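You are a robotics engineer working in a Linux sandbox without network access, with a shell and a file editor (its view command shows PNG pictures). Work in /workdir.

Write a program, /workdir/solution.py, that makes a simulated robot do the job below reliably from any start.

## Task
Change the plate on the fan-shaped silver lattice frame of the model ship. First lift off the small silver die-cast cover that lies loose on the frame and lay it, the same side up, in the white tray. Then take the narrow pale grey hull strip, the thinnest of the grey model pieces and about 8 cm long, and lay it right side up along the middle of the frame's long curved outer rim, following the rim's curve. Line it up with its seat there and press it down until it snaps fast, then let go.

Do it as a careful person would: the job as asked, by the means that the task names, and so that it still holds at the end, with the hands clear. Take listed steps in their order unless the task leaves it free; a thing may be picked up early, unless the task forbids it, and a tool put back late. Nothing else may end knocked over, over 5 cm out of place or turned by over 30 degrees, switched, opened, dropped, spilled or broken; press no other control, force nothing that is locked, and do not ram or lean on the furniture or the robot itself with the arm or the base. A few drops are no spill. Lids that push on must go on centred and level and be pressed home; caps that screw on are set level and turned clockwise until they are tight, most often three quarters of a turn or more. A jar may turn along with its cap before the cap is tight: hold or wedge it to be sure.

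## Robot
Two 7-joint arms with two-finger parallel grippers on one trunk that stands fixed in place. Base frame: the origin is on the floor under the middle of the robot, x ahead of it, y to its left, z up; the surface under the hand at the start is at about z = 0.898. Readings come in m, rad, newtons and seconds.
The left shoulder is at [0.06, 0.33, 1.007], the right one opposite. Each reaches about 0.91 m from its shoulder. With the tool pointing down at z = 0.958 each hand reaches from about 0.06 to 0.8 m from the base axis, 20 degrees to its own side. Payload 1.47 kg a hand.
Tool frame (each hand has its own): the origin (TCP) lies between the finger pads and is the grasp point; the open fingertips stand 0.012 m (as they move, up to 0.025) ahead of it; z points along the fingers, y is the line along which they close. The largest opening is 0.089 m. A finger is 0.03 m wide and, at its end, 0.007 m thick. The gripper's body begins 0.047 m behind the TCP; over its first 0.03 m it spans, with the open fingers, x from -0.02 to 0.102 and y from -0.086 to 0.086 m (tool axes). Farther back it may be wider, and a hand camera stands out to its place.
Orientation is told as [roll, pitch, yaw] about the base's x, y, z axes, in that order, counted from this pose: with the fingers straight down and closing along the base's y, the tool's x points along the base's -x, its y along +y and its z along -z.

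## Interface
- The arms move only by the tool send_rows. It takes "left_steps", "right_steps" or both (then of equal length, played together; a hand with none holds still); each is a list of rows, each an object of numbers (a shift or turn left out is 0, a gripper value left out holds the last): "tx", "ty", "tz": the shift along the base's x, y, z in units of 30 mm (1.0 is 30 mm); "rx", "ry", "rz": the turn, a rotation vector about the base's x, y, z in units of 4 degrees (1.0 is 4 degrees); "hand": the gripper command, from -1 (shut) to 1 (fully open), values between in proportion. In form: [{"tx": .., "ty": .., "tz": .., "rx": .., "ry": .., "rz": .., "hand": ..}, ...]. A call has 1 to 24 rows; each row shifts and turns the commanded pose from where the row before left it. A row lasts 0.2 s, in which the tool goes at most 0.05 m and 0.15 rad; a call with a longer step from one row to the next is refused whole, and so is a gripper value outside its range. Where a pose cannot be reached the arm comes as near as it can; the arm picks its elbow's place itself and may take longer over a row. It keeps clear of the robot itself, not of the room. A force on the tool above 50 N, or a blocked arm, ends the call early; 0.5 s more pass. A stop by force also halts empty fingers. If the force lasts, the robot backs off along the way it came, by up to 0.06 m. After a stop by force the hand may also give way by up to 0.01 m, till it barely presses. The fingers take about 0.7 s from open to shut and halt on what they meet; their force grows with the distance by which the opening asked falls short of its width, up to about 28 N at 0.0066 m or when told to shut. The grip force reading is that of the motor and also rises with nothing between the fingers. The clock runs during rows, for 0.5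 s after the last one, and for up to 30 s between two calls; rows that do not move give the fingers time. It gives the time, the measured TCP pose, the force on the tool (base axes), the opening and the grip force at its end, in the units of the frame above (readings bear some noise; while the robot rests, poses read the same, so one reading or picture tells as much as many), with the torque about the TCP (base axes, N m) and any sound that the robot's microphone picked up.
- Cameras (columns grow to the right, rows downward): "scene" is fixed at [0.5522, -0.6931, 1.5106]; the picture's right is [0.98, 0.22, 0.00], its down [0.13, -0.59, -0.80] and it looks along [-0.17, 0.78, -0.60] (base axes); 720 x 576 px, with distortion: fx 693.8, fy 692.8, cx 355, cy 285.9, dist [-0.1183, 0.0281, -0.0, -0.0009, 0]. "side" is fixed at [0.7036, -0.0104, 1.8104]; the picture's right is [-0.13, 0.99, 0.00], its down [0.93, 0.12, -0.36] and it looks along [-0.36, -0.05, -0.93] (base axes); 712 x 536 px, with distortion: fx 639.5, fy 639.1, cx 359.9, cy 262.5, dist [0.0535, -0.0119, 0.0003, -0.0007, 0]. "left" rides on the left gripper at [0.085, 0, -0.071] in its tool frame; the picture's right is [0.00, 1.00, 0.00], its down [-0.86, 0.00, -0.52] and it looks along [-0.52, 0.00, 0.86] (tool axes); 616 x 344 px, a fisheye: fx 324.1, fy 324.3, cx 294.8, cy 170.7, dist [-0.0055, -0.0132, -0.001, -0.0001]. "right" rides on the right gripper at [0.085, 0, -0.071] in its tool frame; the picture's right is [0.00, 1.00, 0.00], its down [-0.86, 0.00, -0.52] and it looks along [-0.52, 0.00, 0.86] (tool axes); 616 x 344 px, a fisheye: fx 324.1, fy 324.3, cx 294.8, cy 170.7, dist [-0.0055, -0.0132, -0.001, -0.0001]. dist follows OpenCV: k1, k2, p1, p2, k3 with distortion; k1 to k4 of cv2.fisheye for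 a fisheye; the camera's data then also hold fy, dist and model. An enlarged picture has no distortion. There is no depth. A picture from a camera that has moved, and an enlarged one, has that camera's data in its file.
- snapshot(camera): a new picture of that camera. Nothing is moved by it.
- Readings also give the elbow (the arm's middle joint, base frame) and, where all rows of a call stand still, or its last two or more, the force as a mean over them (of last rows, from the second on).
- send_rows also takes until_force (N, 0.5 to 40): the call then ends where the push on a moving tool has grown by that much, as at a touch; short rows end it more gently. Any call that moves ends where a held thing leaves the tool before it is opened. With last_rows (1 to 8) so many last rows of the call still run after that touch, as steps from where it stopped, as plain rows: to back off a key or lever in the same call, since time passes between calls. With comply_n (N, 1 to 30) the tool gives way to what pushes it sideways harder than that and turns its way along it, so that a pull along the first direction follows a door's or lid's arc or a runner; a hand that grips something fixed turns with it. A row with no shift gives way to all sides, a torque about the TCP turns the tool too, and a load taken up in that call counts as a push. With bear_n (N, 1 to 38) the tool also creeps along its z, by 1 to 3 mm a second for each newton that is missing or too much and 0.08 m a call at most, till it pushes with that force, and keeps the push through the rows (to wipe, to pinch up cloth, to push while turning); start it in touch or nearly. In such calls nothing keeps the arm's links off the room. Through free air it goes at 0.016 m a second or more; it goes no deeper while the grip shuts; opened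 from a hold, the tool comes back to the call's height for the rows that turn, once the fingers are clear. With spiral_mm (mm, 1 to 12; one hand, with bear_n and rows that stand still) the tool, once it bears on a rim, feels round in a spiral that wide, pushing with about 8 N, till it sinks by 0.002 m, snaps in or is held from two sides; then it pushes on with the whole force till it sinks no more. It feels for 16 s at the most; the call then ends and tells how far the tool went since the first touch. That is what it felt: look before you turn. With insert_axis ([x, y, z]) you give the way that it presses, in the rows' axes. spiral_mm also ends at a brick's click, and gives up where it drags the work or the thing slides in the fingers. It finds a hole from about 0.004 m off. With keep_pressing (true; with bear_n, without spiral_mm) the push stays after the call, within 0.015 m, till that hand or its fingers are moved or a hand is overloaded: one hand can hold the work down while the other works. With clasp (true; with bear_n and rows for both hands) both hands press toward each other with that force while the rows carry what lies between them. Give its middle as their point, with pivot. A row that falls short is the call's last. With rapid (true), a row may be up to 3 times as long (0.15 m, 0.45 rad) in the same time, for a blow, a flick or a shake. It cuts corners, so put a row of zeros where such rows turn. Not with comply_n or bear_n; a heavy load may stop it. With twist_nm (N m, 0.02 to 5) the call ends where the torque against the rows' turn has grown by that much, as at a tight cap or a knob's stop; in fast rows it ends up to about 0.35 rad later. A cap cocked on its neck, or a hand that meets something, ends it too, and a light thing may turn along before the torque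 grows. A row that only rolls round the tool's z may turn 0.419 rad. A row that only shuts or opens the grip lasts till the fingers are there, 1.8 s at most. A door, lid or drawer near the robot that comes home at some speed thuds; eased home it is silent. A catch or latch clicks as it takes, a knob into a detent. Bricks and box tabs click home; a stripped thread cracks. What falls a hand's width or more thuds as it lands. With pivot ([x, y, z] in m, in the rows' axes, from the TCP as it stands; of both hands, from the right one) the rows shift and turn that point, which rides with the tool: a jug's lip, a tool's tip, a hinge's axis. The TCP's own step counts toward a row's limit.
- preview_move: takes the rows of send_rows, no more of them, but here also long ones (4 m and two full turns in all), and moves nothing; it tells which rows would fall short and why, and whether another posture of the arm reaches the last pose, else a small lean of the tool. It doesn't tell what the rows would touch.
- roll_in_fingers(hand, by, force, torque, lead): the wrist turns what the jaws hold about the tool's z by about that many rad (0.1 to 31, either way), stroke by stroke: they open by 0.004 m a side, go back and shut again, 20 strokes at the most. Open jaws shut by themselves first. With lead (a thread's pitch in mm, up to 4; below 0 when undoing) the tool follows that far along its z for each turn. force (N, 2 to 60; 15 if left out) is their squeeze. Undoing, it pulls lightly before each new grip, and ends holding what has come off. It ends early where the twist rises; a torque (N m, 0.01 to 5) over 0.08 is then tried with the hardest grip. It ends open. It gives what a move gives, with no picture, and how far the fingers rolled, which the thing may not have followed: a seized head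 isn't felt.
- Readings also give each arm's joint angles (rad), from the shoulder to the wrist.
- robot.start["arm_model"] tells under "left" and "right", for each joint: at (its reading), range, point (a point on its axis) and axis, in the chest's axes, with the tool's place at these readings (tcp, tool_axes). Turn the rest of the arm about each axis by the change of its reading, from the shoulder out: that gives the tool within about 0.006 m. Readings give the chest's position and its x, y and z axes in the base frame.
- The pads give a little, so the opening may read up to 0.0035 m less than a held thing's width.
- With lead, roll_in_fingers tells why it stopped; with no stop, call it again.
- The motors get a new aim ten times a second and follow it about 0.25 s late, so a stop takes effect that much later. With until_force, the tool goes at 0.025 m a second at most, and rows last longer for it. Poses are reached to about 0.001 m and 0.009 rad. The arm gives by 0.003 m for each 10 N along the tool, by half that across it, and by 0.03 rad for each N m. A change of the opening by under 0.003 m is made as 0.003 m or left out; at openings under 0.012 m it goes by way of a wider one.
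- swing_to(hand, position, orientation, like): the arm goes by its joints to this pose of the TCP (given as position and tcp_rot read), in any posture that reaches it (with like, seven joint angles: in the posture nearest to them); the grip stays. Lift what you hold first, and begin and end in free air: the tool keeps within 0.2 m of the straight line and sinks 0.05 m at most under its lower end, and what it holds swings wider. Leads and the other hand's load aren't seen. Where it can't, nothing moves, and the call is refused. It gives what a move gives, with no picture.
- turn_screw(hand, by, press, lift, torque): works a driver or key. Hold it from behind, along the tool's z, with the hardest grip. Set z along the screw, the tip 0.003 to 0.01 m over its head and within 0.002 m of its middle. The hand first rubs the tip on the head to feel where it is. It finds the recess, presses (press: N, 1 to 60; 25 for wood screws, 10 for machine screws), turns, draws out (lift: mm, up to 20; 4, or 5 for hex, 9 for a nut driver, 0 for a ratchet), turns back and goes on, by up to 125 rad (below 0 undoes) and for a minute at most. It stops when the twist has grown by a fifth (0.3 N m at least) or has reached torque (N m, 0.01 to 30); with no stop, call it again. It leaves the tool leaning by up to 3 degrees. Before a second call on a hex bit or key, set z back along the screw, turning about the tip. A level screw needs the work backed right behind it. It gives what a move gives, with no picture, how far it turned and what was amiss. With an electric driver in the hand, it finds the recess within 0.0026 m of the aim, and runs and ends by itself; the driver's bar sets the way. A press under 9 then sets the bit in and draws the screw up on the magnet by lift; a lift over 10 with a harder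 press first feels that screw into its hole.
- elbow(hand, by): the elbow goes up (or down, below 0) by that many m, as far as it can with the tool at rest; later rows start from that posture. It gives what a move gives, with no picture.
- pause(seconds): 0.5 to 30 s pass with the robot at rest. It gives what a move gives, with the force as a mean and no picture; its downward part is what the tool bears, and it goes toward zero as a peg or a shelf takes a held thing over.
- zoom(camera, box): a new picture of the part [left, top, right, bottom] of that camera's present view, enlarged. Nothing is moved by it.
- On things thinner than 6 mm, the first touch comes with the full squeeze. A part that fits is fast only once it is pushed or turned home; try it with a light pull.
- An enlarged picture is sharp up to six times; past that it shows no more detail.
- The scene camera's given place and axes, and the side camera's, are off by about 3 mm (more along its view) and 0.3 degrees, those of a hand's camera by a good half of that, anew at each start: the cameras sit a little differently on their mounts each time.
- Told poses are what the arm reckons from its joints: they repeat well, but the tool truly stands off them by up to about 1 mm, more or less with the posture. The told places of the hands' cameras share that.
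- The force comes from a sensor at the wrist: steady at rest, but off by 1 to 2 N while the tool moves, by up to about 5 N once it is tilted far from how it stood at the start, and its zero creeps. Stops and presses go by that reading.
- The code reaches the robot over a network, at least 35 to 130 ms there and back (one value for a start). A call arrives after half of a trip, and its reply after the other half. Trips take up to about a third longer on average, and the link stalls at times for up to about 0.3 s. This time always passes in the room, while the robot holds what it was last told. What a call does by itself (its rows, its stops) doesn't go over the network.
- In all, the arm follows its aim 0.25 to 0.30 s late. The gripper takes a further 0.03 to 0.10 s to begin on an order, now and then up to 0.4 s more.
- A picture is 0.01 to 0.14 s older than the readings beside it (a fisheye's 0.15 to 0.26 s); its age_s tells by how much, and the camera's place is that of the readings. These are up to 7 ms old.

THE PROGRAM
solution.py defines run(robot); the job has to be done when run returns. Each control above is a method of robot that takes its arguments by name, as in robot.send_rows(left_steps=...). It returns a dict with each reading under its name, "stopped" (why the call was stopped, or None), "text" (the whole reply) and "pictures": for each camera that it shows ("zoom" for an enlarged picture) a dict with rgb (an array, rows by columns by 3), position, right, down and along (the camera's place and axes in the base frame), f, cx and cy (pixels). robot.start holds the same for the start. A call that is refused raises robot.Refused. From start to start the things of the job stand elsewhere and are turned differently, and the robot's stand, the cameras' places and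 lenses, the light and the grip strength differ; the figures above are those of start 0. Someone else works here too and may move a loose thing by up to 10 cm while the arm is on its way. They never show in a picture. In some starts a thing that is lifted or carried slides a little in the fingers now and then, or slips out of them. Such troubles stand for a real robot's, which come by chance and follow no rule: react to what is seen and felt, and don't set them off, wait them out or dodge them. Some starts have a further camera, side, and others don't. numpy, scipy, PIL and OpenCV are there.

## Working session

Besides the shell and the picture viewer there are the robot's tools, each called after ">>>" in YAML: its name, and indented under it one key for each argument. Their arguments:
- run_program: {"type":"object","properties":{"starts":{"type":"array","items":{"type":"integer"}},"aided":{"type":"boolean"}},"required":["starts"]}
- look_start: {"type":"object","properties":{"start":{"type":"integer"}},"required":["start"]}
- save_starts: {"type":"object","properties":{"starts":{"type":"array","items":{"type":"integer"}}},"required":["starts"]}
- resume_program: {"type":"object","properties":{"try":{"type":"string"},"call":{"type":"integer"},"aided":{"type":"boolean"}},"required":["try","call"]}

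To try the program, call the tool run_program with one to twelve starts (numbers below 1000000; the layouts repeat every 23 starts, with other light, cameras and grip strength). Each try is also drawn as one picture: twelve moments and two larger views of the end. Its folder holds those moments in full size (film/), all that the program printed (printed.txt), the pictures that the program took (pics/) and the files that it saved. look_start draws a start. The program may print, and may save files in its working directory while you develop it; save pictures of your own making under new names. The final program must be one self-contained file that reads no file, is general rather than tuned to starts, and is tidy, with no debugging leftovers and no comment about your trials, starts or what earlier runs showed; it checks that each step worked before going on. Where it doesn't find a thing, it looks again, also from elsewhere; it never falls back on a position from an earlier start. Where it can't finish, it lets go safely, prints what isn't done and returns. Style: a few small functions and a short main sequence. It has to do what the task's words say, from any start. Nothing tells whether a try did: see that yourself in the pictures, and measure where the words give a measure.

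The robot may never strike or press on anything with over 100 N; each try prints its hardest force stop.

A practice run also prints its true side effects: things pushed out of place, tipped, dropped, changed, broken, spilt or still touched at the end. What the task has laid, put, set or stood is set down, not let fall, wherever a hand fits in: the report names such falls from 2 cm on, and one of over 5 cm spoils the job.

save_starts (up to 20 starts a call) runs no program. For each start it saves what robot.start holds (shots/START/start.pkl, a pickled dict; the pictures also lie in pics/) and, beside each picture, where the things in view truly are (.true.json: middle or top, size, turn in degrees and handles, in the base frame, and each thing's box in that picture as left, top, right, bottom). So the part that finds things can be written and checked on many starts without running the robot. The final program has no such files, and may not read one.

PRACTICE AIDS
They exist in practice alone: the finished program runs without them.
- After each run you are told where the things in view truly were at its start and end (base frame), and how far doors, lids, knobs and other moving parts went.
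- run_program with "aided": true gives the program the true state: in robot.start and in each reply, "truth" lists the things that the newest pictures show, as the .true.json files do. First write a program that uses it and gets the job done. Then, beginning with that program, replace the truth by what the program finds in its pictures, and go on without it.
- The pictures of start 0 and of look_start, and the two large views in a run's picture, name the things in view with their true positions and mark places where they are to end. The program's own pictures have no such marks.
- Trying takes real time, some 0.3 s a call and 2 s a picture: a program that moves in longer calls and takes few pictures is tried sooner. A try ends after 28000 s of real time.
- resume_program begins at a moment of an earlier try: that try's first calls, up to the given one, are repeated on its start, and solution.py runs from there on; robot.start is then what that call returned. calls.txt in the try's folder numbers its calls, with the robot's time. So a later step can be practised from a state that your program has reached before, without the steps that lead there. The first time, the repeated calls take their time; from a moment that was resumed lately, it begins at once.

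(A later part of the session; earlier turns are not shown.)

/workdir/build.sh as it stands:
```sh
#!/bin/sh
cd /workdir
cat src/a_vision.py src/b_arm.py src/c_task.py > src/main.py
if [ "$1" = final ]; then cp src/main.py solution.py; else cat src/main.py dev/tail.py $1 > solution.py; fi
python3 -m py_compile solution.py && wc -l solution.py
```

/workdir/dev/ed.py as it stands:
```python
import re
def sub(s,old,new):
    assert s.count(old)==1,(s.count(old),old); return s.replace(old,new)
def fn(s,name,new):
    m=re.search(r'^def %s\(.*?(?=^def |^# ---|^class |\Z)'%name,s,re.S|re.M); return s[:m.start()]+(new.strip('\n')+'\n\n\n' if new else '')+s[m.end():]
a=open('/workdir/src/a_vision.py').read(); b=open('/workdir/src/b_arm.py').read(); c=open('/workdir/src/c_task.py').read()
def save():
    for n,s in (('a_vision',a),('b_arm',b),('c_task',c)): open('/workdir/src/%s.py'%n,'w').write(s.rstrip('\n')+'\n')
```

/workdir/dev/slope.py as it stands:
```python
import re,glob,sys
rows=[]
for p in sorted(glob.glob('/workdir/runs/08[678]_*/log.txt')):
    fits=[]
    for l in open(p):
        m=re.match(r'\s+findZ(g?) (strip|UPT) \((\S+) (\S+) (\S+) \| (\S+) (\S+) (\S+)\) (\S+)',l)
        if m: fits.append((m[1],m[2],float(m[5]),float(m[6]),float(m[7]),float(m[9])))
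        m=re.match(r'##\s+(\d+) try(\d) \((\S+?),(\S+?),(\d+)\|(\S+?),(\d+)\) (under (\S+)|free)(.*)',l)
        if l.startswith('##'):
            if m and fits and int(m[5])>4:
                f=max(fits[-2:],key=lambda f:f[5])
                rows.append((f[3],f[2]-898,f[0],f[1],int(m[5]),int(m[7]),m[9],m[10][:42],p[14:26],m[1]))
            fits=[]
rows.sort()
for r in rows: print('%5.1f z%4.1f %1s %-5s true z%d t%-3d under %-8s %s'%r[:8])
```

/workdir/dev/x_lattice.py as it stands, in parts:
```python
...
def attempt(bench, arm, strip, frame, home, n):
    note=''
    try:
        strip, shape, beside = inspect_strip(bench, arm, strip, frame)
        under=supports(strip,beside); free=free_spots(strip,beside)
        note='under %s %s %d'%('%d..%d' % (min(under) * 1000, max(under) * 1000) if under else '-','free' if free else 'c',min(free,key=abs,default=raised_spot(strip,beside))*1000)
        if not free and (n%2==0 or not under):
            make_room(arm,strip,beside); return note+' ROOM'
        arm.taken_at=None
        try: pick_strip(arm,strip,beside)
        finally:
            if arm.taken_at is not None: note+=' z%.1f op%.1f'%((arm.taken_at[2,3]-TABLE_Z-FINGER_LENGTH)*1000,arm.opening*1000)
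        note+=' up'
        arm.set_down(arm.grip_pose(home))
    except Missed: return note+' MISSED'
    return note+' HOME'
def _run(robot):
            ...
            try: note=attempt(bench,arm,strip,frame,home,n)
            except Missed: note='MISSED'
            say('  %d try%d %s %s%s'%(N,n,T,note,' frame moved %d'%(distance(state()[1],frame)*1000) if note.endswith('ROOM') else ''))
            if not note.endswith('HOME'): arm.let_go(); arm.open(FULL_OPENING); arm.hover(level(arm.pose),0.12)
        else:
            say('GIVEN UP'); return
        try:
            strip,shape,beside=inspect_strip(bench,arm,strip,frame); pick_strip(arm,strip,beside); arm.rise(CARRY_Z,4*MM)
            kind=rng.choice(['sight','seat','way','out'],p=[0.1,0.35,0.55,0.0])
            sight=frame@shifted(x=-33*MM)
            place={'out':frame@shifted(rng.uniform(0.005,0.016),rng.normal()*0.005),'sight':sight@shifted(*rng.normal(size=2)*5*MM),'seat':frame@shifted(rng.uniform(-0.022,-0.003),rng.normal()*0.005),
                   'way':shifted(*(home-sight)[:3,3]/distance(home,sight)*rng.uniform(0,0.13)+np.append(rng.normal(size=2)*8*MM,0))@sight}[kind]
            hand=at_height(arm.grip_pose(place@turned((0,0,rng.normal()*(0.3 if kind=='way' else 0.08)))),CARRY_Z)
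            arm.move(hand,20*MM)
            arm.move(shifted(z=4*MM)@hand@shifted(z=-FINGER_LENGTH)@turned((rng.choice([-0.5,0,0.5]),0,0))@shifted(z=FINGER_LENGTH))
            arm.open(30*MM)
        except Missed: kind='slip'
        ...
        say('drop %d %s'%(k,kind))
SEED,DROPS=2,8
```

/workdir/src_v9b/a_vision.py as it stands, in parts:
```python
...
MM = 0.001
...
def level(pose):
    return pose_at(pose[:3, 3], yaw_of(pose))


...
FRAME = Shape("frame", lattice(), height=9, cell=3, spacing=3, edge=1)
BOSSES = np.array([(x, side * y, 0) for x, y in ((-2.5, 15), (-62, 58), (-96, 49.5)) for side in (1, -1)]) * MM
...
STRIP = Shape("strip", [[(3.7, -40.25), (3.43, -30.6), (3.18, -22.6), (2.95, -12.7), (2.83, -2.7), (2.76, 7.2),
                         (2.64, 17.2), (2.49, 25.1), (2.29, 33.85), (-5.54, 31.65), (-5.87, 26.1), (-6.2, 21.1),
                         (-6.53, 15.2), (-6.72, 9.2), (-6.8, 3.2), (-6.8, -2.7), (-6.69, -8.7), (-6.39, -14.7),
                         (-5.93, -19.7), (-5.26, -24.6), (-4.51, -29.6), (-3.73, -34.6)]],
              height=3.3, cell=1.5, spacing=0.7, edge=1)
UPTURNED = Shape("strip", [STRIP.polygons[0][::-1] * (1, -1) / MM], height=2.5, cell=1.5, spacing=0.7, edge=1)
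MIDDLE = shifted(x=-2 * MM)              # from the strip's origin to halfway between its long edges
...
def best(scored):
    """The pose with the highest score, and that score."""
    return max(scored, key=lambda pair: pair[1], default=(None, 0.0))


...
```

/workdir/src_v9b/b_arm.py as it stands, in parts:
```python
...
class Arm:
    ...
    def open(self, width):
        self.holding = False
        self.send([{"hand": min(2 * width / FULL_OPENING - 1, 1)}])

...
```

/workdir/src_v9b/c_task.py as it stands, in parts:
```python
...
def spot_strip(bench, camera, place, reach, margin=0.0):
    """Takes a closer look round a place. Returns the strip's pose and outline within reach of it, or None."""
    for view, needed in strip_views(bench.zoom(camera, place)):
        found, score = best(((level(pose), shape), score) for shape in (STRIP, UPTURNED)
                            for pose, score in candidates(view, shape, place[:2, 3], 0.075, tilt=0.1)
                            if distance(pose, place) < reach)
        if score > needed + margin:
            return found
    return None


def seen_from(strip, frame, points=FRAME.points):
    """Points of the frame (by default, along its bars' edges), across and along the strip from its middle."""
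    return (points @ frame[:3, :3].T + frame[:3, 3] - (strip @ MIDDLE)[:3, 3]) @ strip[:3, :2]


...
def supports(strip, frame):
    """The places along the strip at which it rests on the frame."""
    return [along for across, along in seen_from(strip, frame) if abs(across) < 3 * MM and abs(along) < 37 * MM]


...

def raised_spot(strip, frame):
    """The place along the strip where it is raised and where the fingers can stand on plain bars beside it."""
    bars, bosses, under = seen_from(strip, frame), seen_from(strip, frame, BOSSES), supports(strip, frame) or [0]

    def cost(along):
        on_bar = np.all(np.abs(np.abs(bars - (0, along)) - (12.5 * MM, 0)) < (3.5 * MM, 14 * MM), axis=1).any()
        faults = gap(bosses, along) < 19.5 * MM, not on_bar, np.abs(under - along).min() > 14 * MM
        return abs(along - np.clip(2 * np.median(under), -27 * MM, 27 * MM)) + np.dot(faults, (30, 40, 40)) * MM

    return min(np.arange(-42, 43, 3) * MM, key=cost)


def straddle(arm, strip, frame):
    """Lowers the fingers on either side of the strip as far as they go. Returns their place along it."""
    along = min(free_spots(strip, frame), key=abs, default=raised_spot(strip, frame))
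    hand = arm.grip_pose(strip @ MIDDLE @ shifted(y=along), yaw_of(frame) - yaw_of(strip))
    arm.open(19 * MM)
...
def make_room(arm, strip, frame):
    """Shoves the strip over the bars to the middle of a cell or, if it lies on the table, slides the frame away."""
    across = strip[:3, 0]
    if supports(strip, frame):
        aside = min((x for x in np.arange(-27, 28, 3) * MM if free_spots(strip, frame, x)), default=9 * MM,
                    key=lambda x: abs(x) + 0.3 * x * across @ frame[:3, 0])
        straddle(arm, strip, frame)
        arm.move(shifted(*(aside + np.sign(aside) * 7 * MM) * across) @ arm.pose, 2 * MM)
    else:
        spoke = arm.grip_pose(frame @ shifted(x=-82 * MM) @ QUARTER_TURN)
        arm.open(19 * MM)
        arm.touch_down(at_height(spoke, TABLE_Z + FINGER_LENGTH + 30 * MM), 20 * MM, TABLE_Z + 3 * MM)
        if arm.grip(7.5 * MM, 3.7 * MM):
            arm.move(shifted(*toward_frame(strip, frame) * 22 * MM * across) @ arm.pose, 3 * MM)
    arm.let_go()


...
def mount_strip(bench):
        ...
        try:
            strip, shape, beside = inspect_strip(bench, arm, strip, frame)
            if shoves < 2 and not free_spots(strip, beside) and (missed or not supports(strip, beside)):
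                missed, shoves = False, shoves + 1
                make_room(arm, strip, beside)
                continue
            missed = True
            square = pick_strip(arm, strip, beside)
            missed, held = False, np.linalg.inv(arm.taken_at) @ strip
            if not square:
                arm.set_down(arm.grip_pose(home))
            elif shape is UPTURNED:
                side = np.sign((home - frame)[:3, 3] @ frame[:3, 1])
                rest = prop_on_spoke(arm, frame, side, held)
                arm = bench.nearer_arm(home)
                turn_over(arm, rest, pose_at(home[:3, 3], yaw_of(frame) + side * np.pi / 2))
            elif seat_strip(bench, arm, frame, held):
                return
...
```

```bash
cd /workdir && python3 dev/slope.py | awk 'NR%2==0' | head -120
```

```text
-14.4 z10.5   strip true z9 t18  under -11..-3   c -15 z9.0 op9.2 up MISSED
-14.0 z14.6   strip true z9 t18  under -10..-3   c -15 boss(23,-4) z9.3 op9.2 g19 up op9.2
-13.7 z13.7 g UPT   true z10 t164 under -36..0    c -39 ROOM frame moved 0
-13.0 z12.7 g strip true z8 t18  under -35..-5   c -27 boss(0,3) z8.5 op8.5 g19 up op8.5 l
-12.6 z11.4 g UPT   true z8 t167 under -12..-4   c -18 z9.9 op8.8 up MISSED
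-11.7 z 9.4 g strip true z7 t16  under -34..-14  c -42 ROOM frame moved 0
-11.5 z11.5   UPT   true z9 t168 under -13..-1   c -9 z8.7 op8.9 g20 up op8.9 load-0.1 HOM
-11.3 z10.3 g strip true z9 t30  under -36..2    c -36 boss(-1,20) z9.0 op8.4 g20 up op8.4
-10.8 z 9.0   UPT   true z9 t167 under -11..-3   c -15 ROOM frame moved 0
-10.8 z13.9   strip true z9 t18  under -13..-5   free 15 z0.5 op9.2 up HOME
-10.6 z13.2 g UPT   true z7 t160 under -32..-9   c -27 z8.5 op8.8 up HOME
 -9.9 z11.6   strip true z9 t21  under -13..-3   c -18 boss(24,-10) z8.6 op9.4 g18 up op9.
 -9.6 z 5.5 g strip true z8 t168 under -19..-11  c -27 z8.3 op9.0 up HOME
 -9.5 z12.6 g strip true z7 t20  under -35..-12  c -27 z9.0 op8.3 g21 up op8.3 load0.6 LOS
 -9.4 z 7.0 g strip true z8 t168 under -16..-9   free 12 z0.2 op9.4 up HOME
 -9.2 z10.0 g UPT   true z6 t165 under -32..-20  c -27 z9.2 op8.6 up MISSED
 -9.0 z 9.7 g strip true z9 t19  under -13..-6   c -21 z10.3 op8.8 up MISSED
 -8.6 z15.0   UPT   true z8 t166 under -19..-7   c -27 z9.2 op8.9 g20 up op8.9 load0.0 HOM
 -8.3 z 7.3   strip true z7 t13  under -30..36   c -9 ROOM frame moved 0
 -8.2 z 8.5 g UPT   true z9 t20  under -34..0    c -42 ROOM frame moved 15
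 -7.3 z 8.6 g UPT   true z7 t171 under -27..-18  c -27 ROOM frame moved 0
 -7.2 z 5.8 g strip true z7 t15  under -36..-17  c -27 z8.9 op8.5 g21 up op8.5 load0.3 LOS
 -7.1 z 8.3 g strip true z6 t13  under -36..-25  c -27 z8.3 op8.2 up HOME
 -6.9 z13.1 g strip true z8 t18  under -20..-9   free 24 z-0.6 op8.8 up HOME
 -6.3 z12.0 g strip true z7 t18  under -25..-17  c -27 ROOM frame moved 0
 -5.3 z 8.4 g UPT   true z9 t166 under -4..2     c -3 ROOM frame moved 0
 -5.2 z11.5 g UPT   true z9 t165 under -34..2    c -39 ROOM frame moved 0
 -4.6 z 9.5 g strip true z6 t15  under -30..34   c -27 z9.3 op8.0 g21 up op8.0 load0.5 LOS
 -3.8 z 9.0 g strip true z6 t17  under -29..34   c -39 z9.2 op8.0 g20 up op8.0 load0.2 LOS
 -3.7 z12.5 g UPT   true z10 t175 under -36..2    c -27 z-0.4 op20.0 MISSED
 -3.1 z12.5   strip true z9 t12  under -35..10   c -27 z8.8 op0.0 g0 EMPTY
 -2.5 z14.6 g strip true z10 t14  under -36..32   c -12 z11.4 op5.9 MISSED
 -2.3 z11.8   strip true z9 t12  under -5..4     c 18 boss(-16,-22) z9.1 op9.2 g19 up op9.
 -2.2 z12.7 g strip true z9 t12  under -35..15   c 6 z9.2 op8.8 g18 up op8.8 load0.2 HOME
 -1.9 z 9.8 g strip true z6 t16  under -34..34   c -27 z8.8 op8.0 g21 up op8.0 load1.0 LOS
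 -1.3 z14.4 g strip true z10 t14  under -30..32   c -9 z10.6 op5.1 MISSED
 -1.2 z17.1 g strip true z9 t12  under 0..8      c 21 boss(-14,-20) z9.1 op9.2 g20 up op9.
 -1.1 z13.4 g strip true z10 t9   under None      -3 z0.5 op9.2 g19 up op9.5 load0.3 LOST
 -1.0 z 9.3   strip true z10 t2   under -24..20   c 12 z8.1 op9.7 up HOME
 -0.9 z10.1   strip true z10 t3   under -36..36   c 3 ROOM frame moved 2
 -0.8 z 2.9 g UPT   true z11 t166 under -35..35   c -6 boss(-3,2) z8.7 op8.5 g18 up op8.5 l
 -0.7 z11.3   UPT   true z10 t178 under -6..34    c 6 boss(-11,9) z10.9 op5.9 g1 EMPTY
 -0.6 z12.3   strip true z12 t0   under -35..28   c -36 ROOM frame moved 27
 -0.6 z12.1   strip true z12 t0   under -35..36   c 6 z9.4 op9.7 up HOME
 -0.5 z10.5   UPT   true z10 t178 under -1..6     free -24 z1.1 op9.0 up HOME
 -0.5 z12.3   strip true z12 t0   under -36..36   c 36 z0.3 op17.9 MISSED
 -0.4 z12.5   strip true z12 t0   under -34..35   c -36 z0.0 op18.3 MISSED
 -0.3 z12.4 g UPT   true z10 t175 under -35..33   c -27 z8.5 op8.4 up HOME
 -0.1 z 6.7 g strip true z8 t15  under -8..0     c -12 boss(20,-11) z10.1 op9.2 g18 up op9
 -0.0 z 9.8 g UPT   true z10 t177 under -19..36   c -18 boss(23,21) z9.4 op7.1 g21 up op7.1
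  0.1 z11.7 g UPT   true z10 t178 under -21..6    c -12 ROOM frame moved 0
  0.1 z 9.8 g strip true z10 t5   under 21..33    c 27 z8.4 op9.0 g19 up op9.0 load-0.2 HOM
  0.4 z13.9 g strip true z9 t12  under -7..0     c -12 z9.8 op5.6 MISSED
  0.4 z11.7 g UPT   true z10 t177 under -33..14   c 3 z8.6 op9.2 up HOME
  0.7 z11.3   strip true z9 t10  under -29..36   c 27 ROOM frame moved 2
  0.8 z12.8 g strip true z9 t12  under -6..0     c -6 z10.6 op4.4 MISSED
  0.9 z13.9 g strip true z10 t9   under -2..32    c 36 ROOM frame moved 0
  1.0 z11.3 g UPT   true z10 t176 under -36..36   c 27 z8.5 op8.0 g20 up op8.5 load0.0 HOME
  1.1 z13.3   strip true z9 t12  under -8..0     c -39 z7.8 op5.6 MISSED
  1.1 z11.5 g UPT   true z10 t176 under -35..36   c 24 z8.6 op6.7 g23 LOST
  1.2 z14.0   strip true z9 t12  under -7..0     c -42 z8.2 op6.0 MISSED
  1.6 z12.0   strip true z9 t12  under -5..3     c 3 z8.4 op9.7 g18 up op9.7 load0.4 HOME
  1.7 z12.1   strip true z10 t14  under -27..36   c 27 ROOM frame moved 1
  1.9 z 7.2 g strip true z8 t19  under -3..7     c 3 boss(13,21) z8.7 op9.2 g20 up op9.2 l
  2.8 z13.5 g strip true z9 t9   under -5..17    c -3 z8.6 op9.2 g18 up op9.2 load0.4 HOME
  3.5 z 7.8 g UPT   true z11 t169 under -17..35   c 24 z8.8 op6.8 up HOME
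  3.7 z10.3 g strip true z6 t14  under 24..33    c 27 z8.9 op8.0 up HOME
  4.3 z10.5 g strip true z6 t15  under 23..31    c 27 ROOM frame moved 0
  5.7 z 4.3 g UPT   true z11 t166 under -35..36   c 6 ROOM frame moved 1
  6.3 z12.8 g strip true z9 t24  under -3..16    c 36 boss(12,-20) z8.7 op8.8 g21 up op8.8
  6.9 z13.4 g UPT   true z7 t164 under 17..28    c 27 ROOM frame moved 0
  7.0 z11.4 g strip true z7 t16  under 8..16     free -12 z-0.2 op9.7 up HOME
  8.0 z10.6 g strip true z8 t16  under 7..15     c 24 ROOM frame moved 0
  8.0 z15.1 g UPT   true z8 t162 under -34..22   c 27 z8.5 op9.2 up HOME
  8.3 z10.9 g UPT   true z7 t168 under -35..31   c -21 ROOM frame moved 0
  9.2 z15.7   strip true z8 t17  under None      -18 z0.8 op9.2 g21 up op9.2 load0.3 HOME
  9.3 z 9.5 g UPT   true z8 t169 under 13..24    c 3 boss(12,20) z9.2 op7.9 g19 up op7.9 l
 10.0 z 8.1   UPT   true z8 t168 under 13..21    c 27 z8.3 op8.6 up HOME
 11.8 z 5.0 g UPT   true z10 t165 under 1..27     c 27 z9.2 op8.8 g20 up op8.8 load0.5 HOME
 12.4 z13.1   UPT   true z10 t165 under 5..14     c 15 z9.3 op9.2 g20 up op9.2 load0.7 HOME
```

```bash
cd /workdir && cat runs/088_start*/res.txt | head -150
```

```text
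drop 0 way
  60 try0 (-46,104,6|-53,15) under 23..31 c 27 ROOM frame moved 0
  78 try1 (-47,102,6|-46,14) under 24..33 c 27 z8.9 op8.0 up HOME
drop 1 way
  117 try0 (-56,78,7|-85,16) under -34..-14 c -42 ROOM frame moved 0
  135 try1 (-55,80,7|-68,18) under -22..-14 c -27 z10.7 op7.1 up MISSED
drop 2 seat
  173 try0 (-3,5,10|-93,3) under -36..36 c 3 ROOM frame moved 2
  192 try1 (-22,6,9|-92,18) under -11..-3 c -15 z9.0 op9.2 up MISSED
drop 3 seat
  231 try0 (-13,5,9|-81,20) under -34..0 c -42 ROOM frame moved 15
  249 try1 (-11,4,9|-88,19) under -13..-6 c -21 z10.3 op8.8 up MISSED
drop 4 way
  294 try0 (-21,12,8|-100,12) under -21..-12 c -27 ROOM frame moved 0
  312 try1 (-33,10,8|-119,12) under -20..-9 c -24 z9.0 op8.8 up HOME
drop 5 way
  350 try0 (-58,98,10|-92,9) under -36..33 c 27 ROOM frame moved 0
  368 try1 (-48,98,10|-103,30) under 22..35 c 27 z9.0 op8.4 up HOME
drop 6 way
  407 try0 (-60,110,8|-55,16) under 7..15 c 24 ROOM frame moved 0
  425 try1 (-56,111,7|-61,16) under 8..16 free -12 z-0.2 op9.7 up HOME
drop 7 seat
drop 0 way
  71 try0 (-47,107,6|-105,18) under 20..32 c 27 ROOM frame moved 0
  89 try1 (-48,107,6|-105,165) under -32..-20 c -27 z9.2 op8.6 up MISSED
drop 1 sight
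  129 try0 (-27,-1,10|-83,178) under -1..6 free -24 z1.1 op9.0 up HOME
drop 2 way
  167 try0 (-29,85,7|-69,18) under -25..-17 c -27 ROOM frame moved 0
  185 try1 (-33,85,7|-83,16) under -26..-18 c -27 z9.2 op8.6 up MISSED
drop 3 seat
  225 try0 (-5,-2,12|-83,0) under -35..28 c -36 ROOM frame moved 27
  243 try1 (-5,-1,12|-75,0) under -36..36 c 36 z0.3 op17.9 MISSED
  265 try2 (-4,-2,12|-85,0) under -36..36 c -12 ROOM frame moved 28
  283 try3 (-4,-1,12|-86,0) under -34..35 c -36 z0.0 op18.3 MISSED
  305 try4 (-4,-1,12|-83,0) under -34..34 c 0 ROOM frame moved 21
  323 try5 (-5,-1,12|-83,0) under -35..36 c 6 z9.4 op9.7 up HOME
GIVEN UP
drop 0 way
  65 try0 (-26,43,6|-107,20) under 17..34 c 27 ROOM frame moved 0
  83 try1 (-20,41,6|-112,9) under 16..32 c 27 z8.5 op8.4 up HOME
drop 1 sight
  122 try0 (-34,-23,7|-66,171) under -27..-18 c -27 ROOM frame moved 0
  140 try1 (-45,-28,7|-60,160) under -32..-9 c -27 z8.5 op8.8 up HOME
drop 2 way
  179 try0 (-48,17,10|-67,177) under -32..27 c -21 ROOM frame moved 2
  197 try1 (-56,12,10|-50,178) under -7..27 c 24 z8.5 op8.0 up HOME
drop 3 slip
  234 try0 (-55,90,7|-99,168) under -35..31 c -21 ROOM frame moved 0
  252 try1 (-55,89,7|-98,168) under -35..36 c 15 z8.4 op6.0 MISSED
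  268 try2 (-56,87,8|-94,94)  MISSED
  281 try3 (-56,87,8|-94,94)  MISSED
  294 try4 (-56,87,8|-94,94)  MISSED
  307 try5 (-56,87,8|-94,94)  MISSED
GIVEN UP
drop 0 way
  59 try0 (-34,86,9|-96,10) under -29..36 c 27 ROOM frame moved 2
  77 try1 (-29,84,9|-93,10) under -25..29 c -27 z9.4 op5.9 MISSED
  93 try2 (-30,84,10|-95,14) under -27..36 c 27 ROOM frame moved 1
  111 try3 (-22,85,10|-105,2) under -24..20 c 12 z8.1 op9.7 up HOME
drop 1 way
  150 try0 (-45,82,7|-107,13) under -30..36 c -9 ROOM frame moved 0
  168 try1 (-40,81,7|-100,14) under -24..-15 c -6 z8.6 op8.6 up MISSED
drop 2 way
  208 try0 (-29,41,6|-91,169) under -26..-18 free 9 z-0.8 op9.7 up HOME
drop 3 seat
  246 try0 (-21,-9,9|-88,167) under -11..-3 c -15 ROOM frame moved 0
  264 try1 (-36,-14,8|-87,168) under -19..-11 c -27 z8.3 op9.0 up HOME
drop 4 seat
  303 try0 (-19,-8,9|-95,166) under -4..2 c -3 ROOM frame moved 0
  321 try1 (-30,-13,8|-90,168) under -16..-9 free 12 z0.2 op9.4 up HOME
drop 5 way
  359 try0 (-48,75,8|-81,168) under 12..19 c 27 ROOM frame moved 0
  377 try1 (-48,77,8|-72,168) under 13..21 c 27 z8.3 op8.6 up HOME
drop 6 way
  416 try0 (-38,83,7|-44,21) under -33..-22 c -27 ROOM frame moved 0
  434 try1 (-32,91,6|-42,13) under -36..-25 c -27 z8.3 op8.2 up HOME
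drop 7 way
drop 0 sight
  60 try0 (-31,5,9|-90,18) under -13..-5 free 15 z0.5 op9.2 up HOME
drop 1 slip
  96 try0 (-31,97,10|-105,177) under -24..31 c -24 ROOM frame moved 0
  114 try1 (-38,98,10|-96,175) under -35..33 c -27 z8.5 op8.4 up HOME
drop 2 slip
  151 try0 (-24,135,7|-89,156) under 15..35 free -24 z-0.7 op9.2 up HOME
drop 3 way
  189 try0 (-24,65,10|-124,178) under -21..6 c -12 ROOM frame moved 0
  207 try1 (-33,71,10|-117,177) under -33..14 c 3 z8.6 op9.2 up HOME
drop 4 seat
  246 try0 (-6,-6,11|-90,166) under -35..36 c 6 ROOM frame moved 1
  264 try1 (-29,-11,9|-90,167) under -7..0 free 21 z0.7 op9.6 up HOME
drop 5 way
  302 try0 (-37,91,10|-110,15) under -31..32 c 27 ROOM frame moved 0
  320 try1 (-29,80,10|-126,0) under -33..23 c -18 z9.0 op9.6 up MISSED
  339 try2 (-24,169,5|-107,15) under - free 0 z-0.4 op10.0 up HOME
drop 6 slip
  375 try0 (-18,73,10|-86,13) under -11..34 c 18 ROOM frame moved 7
  393 try1 (-18,74,10|-90,13) under -11..35 c 15 z-0.2 op12.0 MISSED
  409 try2 (-14,72,10|-95,8) under -14..34 c 27 ROOM frame moved 0
  427 try3 (-8,71,9|-152,12) under -17..0 c -24 z9.6 op5.2 MISSED
  443 try4 (-6,71,9|-155,22) under -17..0 c -24 ROOM frame moved 0
  461 try5 (0,70,8|-137,18) under -20..-9 free 24 z-0.6 op8.8 up HOME
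GIVEN UP
drop 0 way
  58 try0 (-64,37,10|-120,9) under -2..32 c 36 ROOM frame moved 0
  76 try1 (-54,30,9|-130,27) under -36..-2 c -24 z12.7 op3.0 MISSED
  93 try2 (-44,26,7|-128,164) under 17..28 c 27 ROOM frame moved 0
  111 try3 (-49,34,8|-133,162) under -34..22 c 27 z8.5 op9.2 up HOME
drop 1 seat
  149 try0 (-17,-8,9|-104,165) under -34..2 c -39 ROOM frame moved 0
  167 try1 (-18,-8,9|-105,165) under -35..-1 c -21 z9.4 op8.9 up HOME
drop 2 seat
  206 try0 (-11,-4,10|-96,175) under -36..1 c -27 ROOM frame moved 15
  224 try1 (-10,-5,10|-95,175) under -36..2 c -27 z-0.4 op20.0 MISSED
  246 try2 (-9,-6,10|-110,164) under -36..0 c -39 ROOM frame moved 0
  268 try3 (-10,-7,9|-97,166) under -35..0 c -42 z-0.6 op16.6 MISSED
  290 try4 (-15,-18,17|-123,151)  MISSED
  303 try5 (-15,-18,17|-123,151)  MISSED
GIVEN UP
```

```bash
cd /workdir && cat > /tmp/e.py <<'EOF'
exec(open('dev/ed.py').read())
c=sub(c,"best(((level(pose), shape), score) for shape in (STRIP, UPTURNED)","best(((pose, shape), score) for shape in (STRIP, UPTURNED)")
c=sub(c,"(strip @ MIDDLE)[:3, 3]) @ strip[:3, :2]","(strip @ MIDDLE)[:3, 3]) @ level(strip)[:3, :2]")
c=sub(c,"    across = strip[:3, 0]\n","    across = level(strip)[:3, 0]\n")
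c=sub(c,"np.linalg.inv(arm.taken_at) @ strip\n","np.linalg.inv(arm.taken_at) @ level(strip)\n")
c=fn(c,'raised_spot','''
def raised_spot(strip, frame):
    """The place along the strip where it is raised and where the fingers can stand on plain bars beside it."""
    raised = [along for along in supports(strip, frame) if along * strip[2, 1] > -1 * MM] or [0]

    def under_fingers(points, along, margin):
        offsets = np.abs(np.abs(seen_from(strip, frame, points) - (0, along)) - (13 * MM, 0))
        return np.all(offsets - margin < (3.5 * MM, 15 * MM), axis=1).any()

    def cost(along):
        faults = (under_fingers(BOSSES, along, 4 * MM), not under_fingers(FRAME.points, along, -1.5 * MM),
                  np.abs(raised - along).min() > 14 * MM)
        return abs(along - np.clip(2 * np.median(raised), -27 * MM, 27 * MM)) + np.dot(faults, (30, 40, 40)) * MM

    return min(np.arange(-36, 37, 3) * MM, key=cost)
''')
save()
s=open('dev/x_lattice.py').read()
s=sub(s,"if not free and (n%2==0 or not under):","if not free and (n%2==1 or not under):")
s=sub(s,"note='under %s %s %d'%(","note='slope %.0f under %s %s %d'%(np.degrees(strip[2,1]),")
s=sub(s,"p=[0.1,0.35,0.55,0.0]","p=[0.15,0.45,0.40,0.0]")
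s=sub(s,"SEED,DROPS=2,8","SEED,DROPS=3,7")
open('dev/x_lattice.py','w').write(s)
EOF
python3 /tmp/e.py && ./build.sh dev/x_lattice.py
```

```text
1027 solution.py
```

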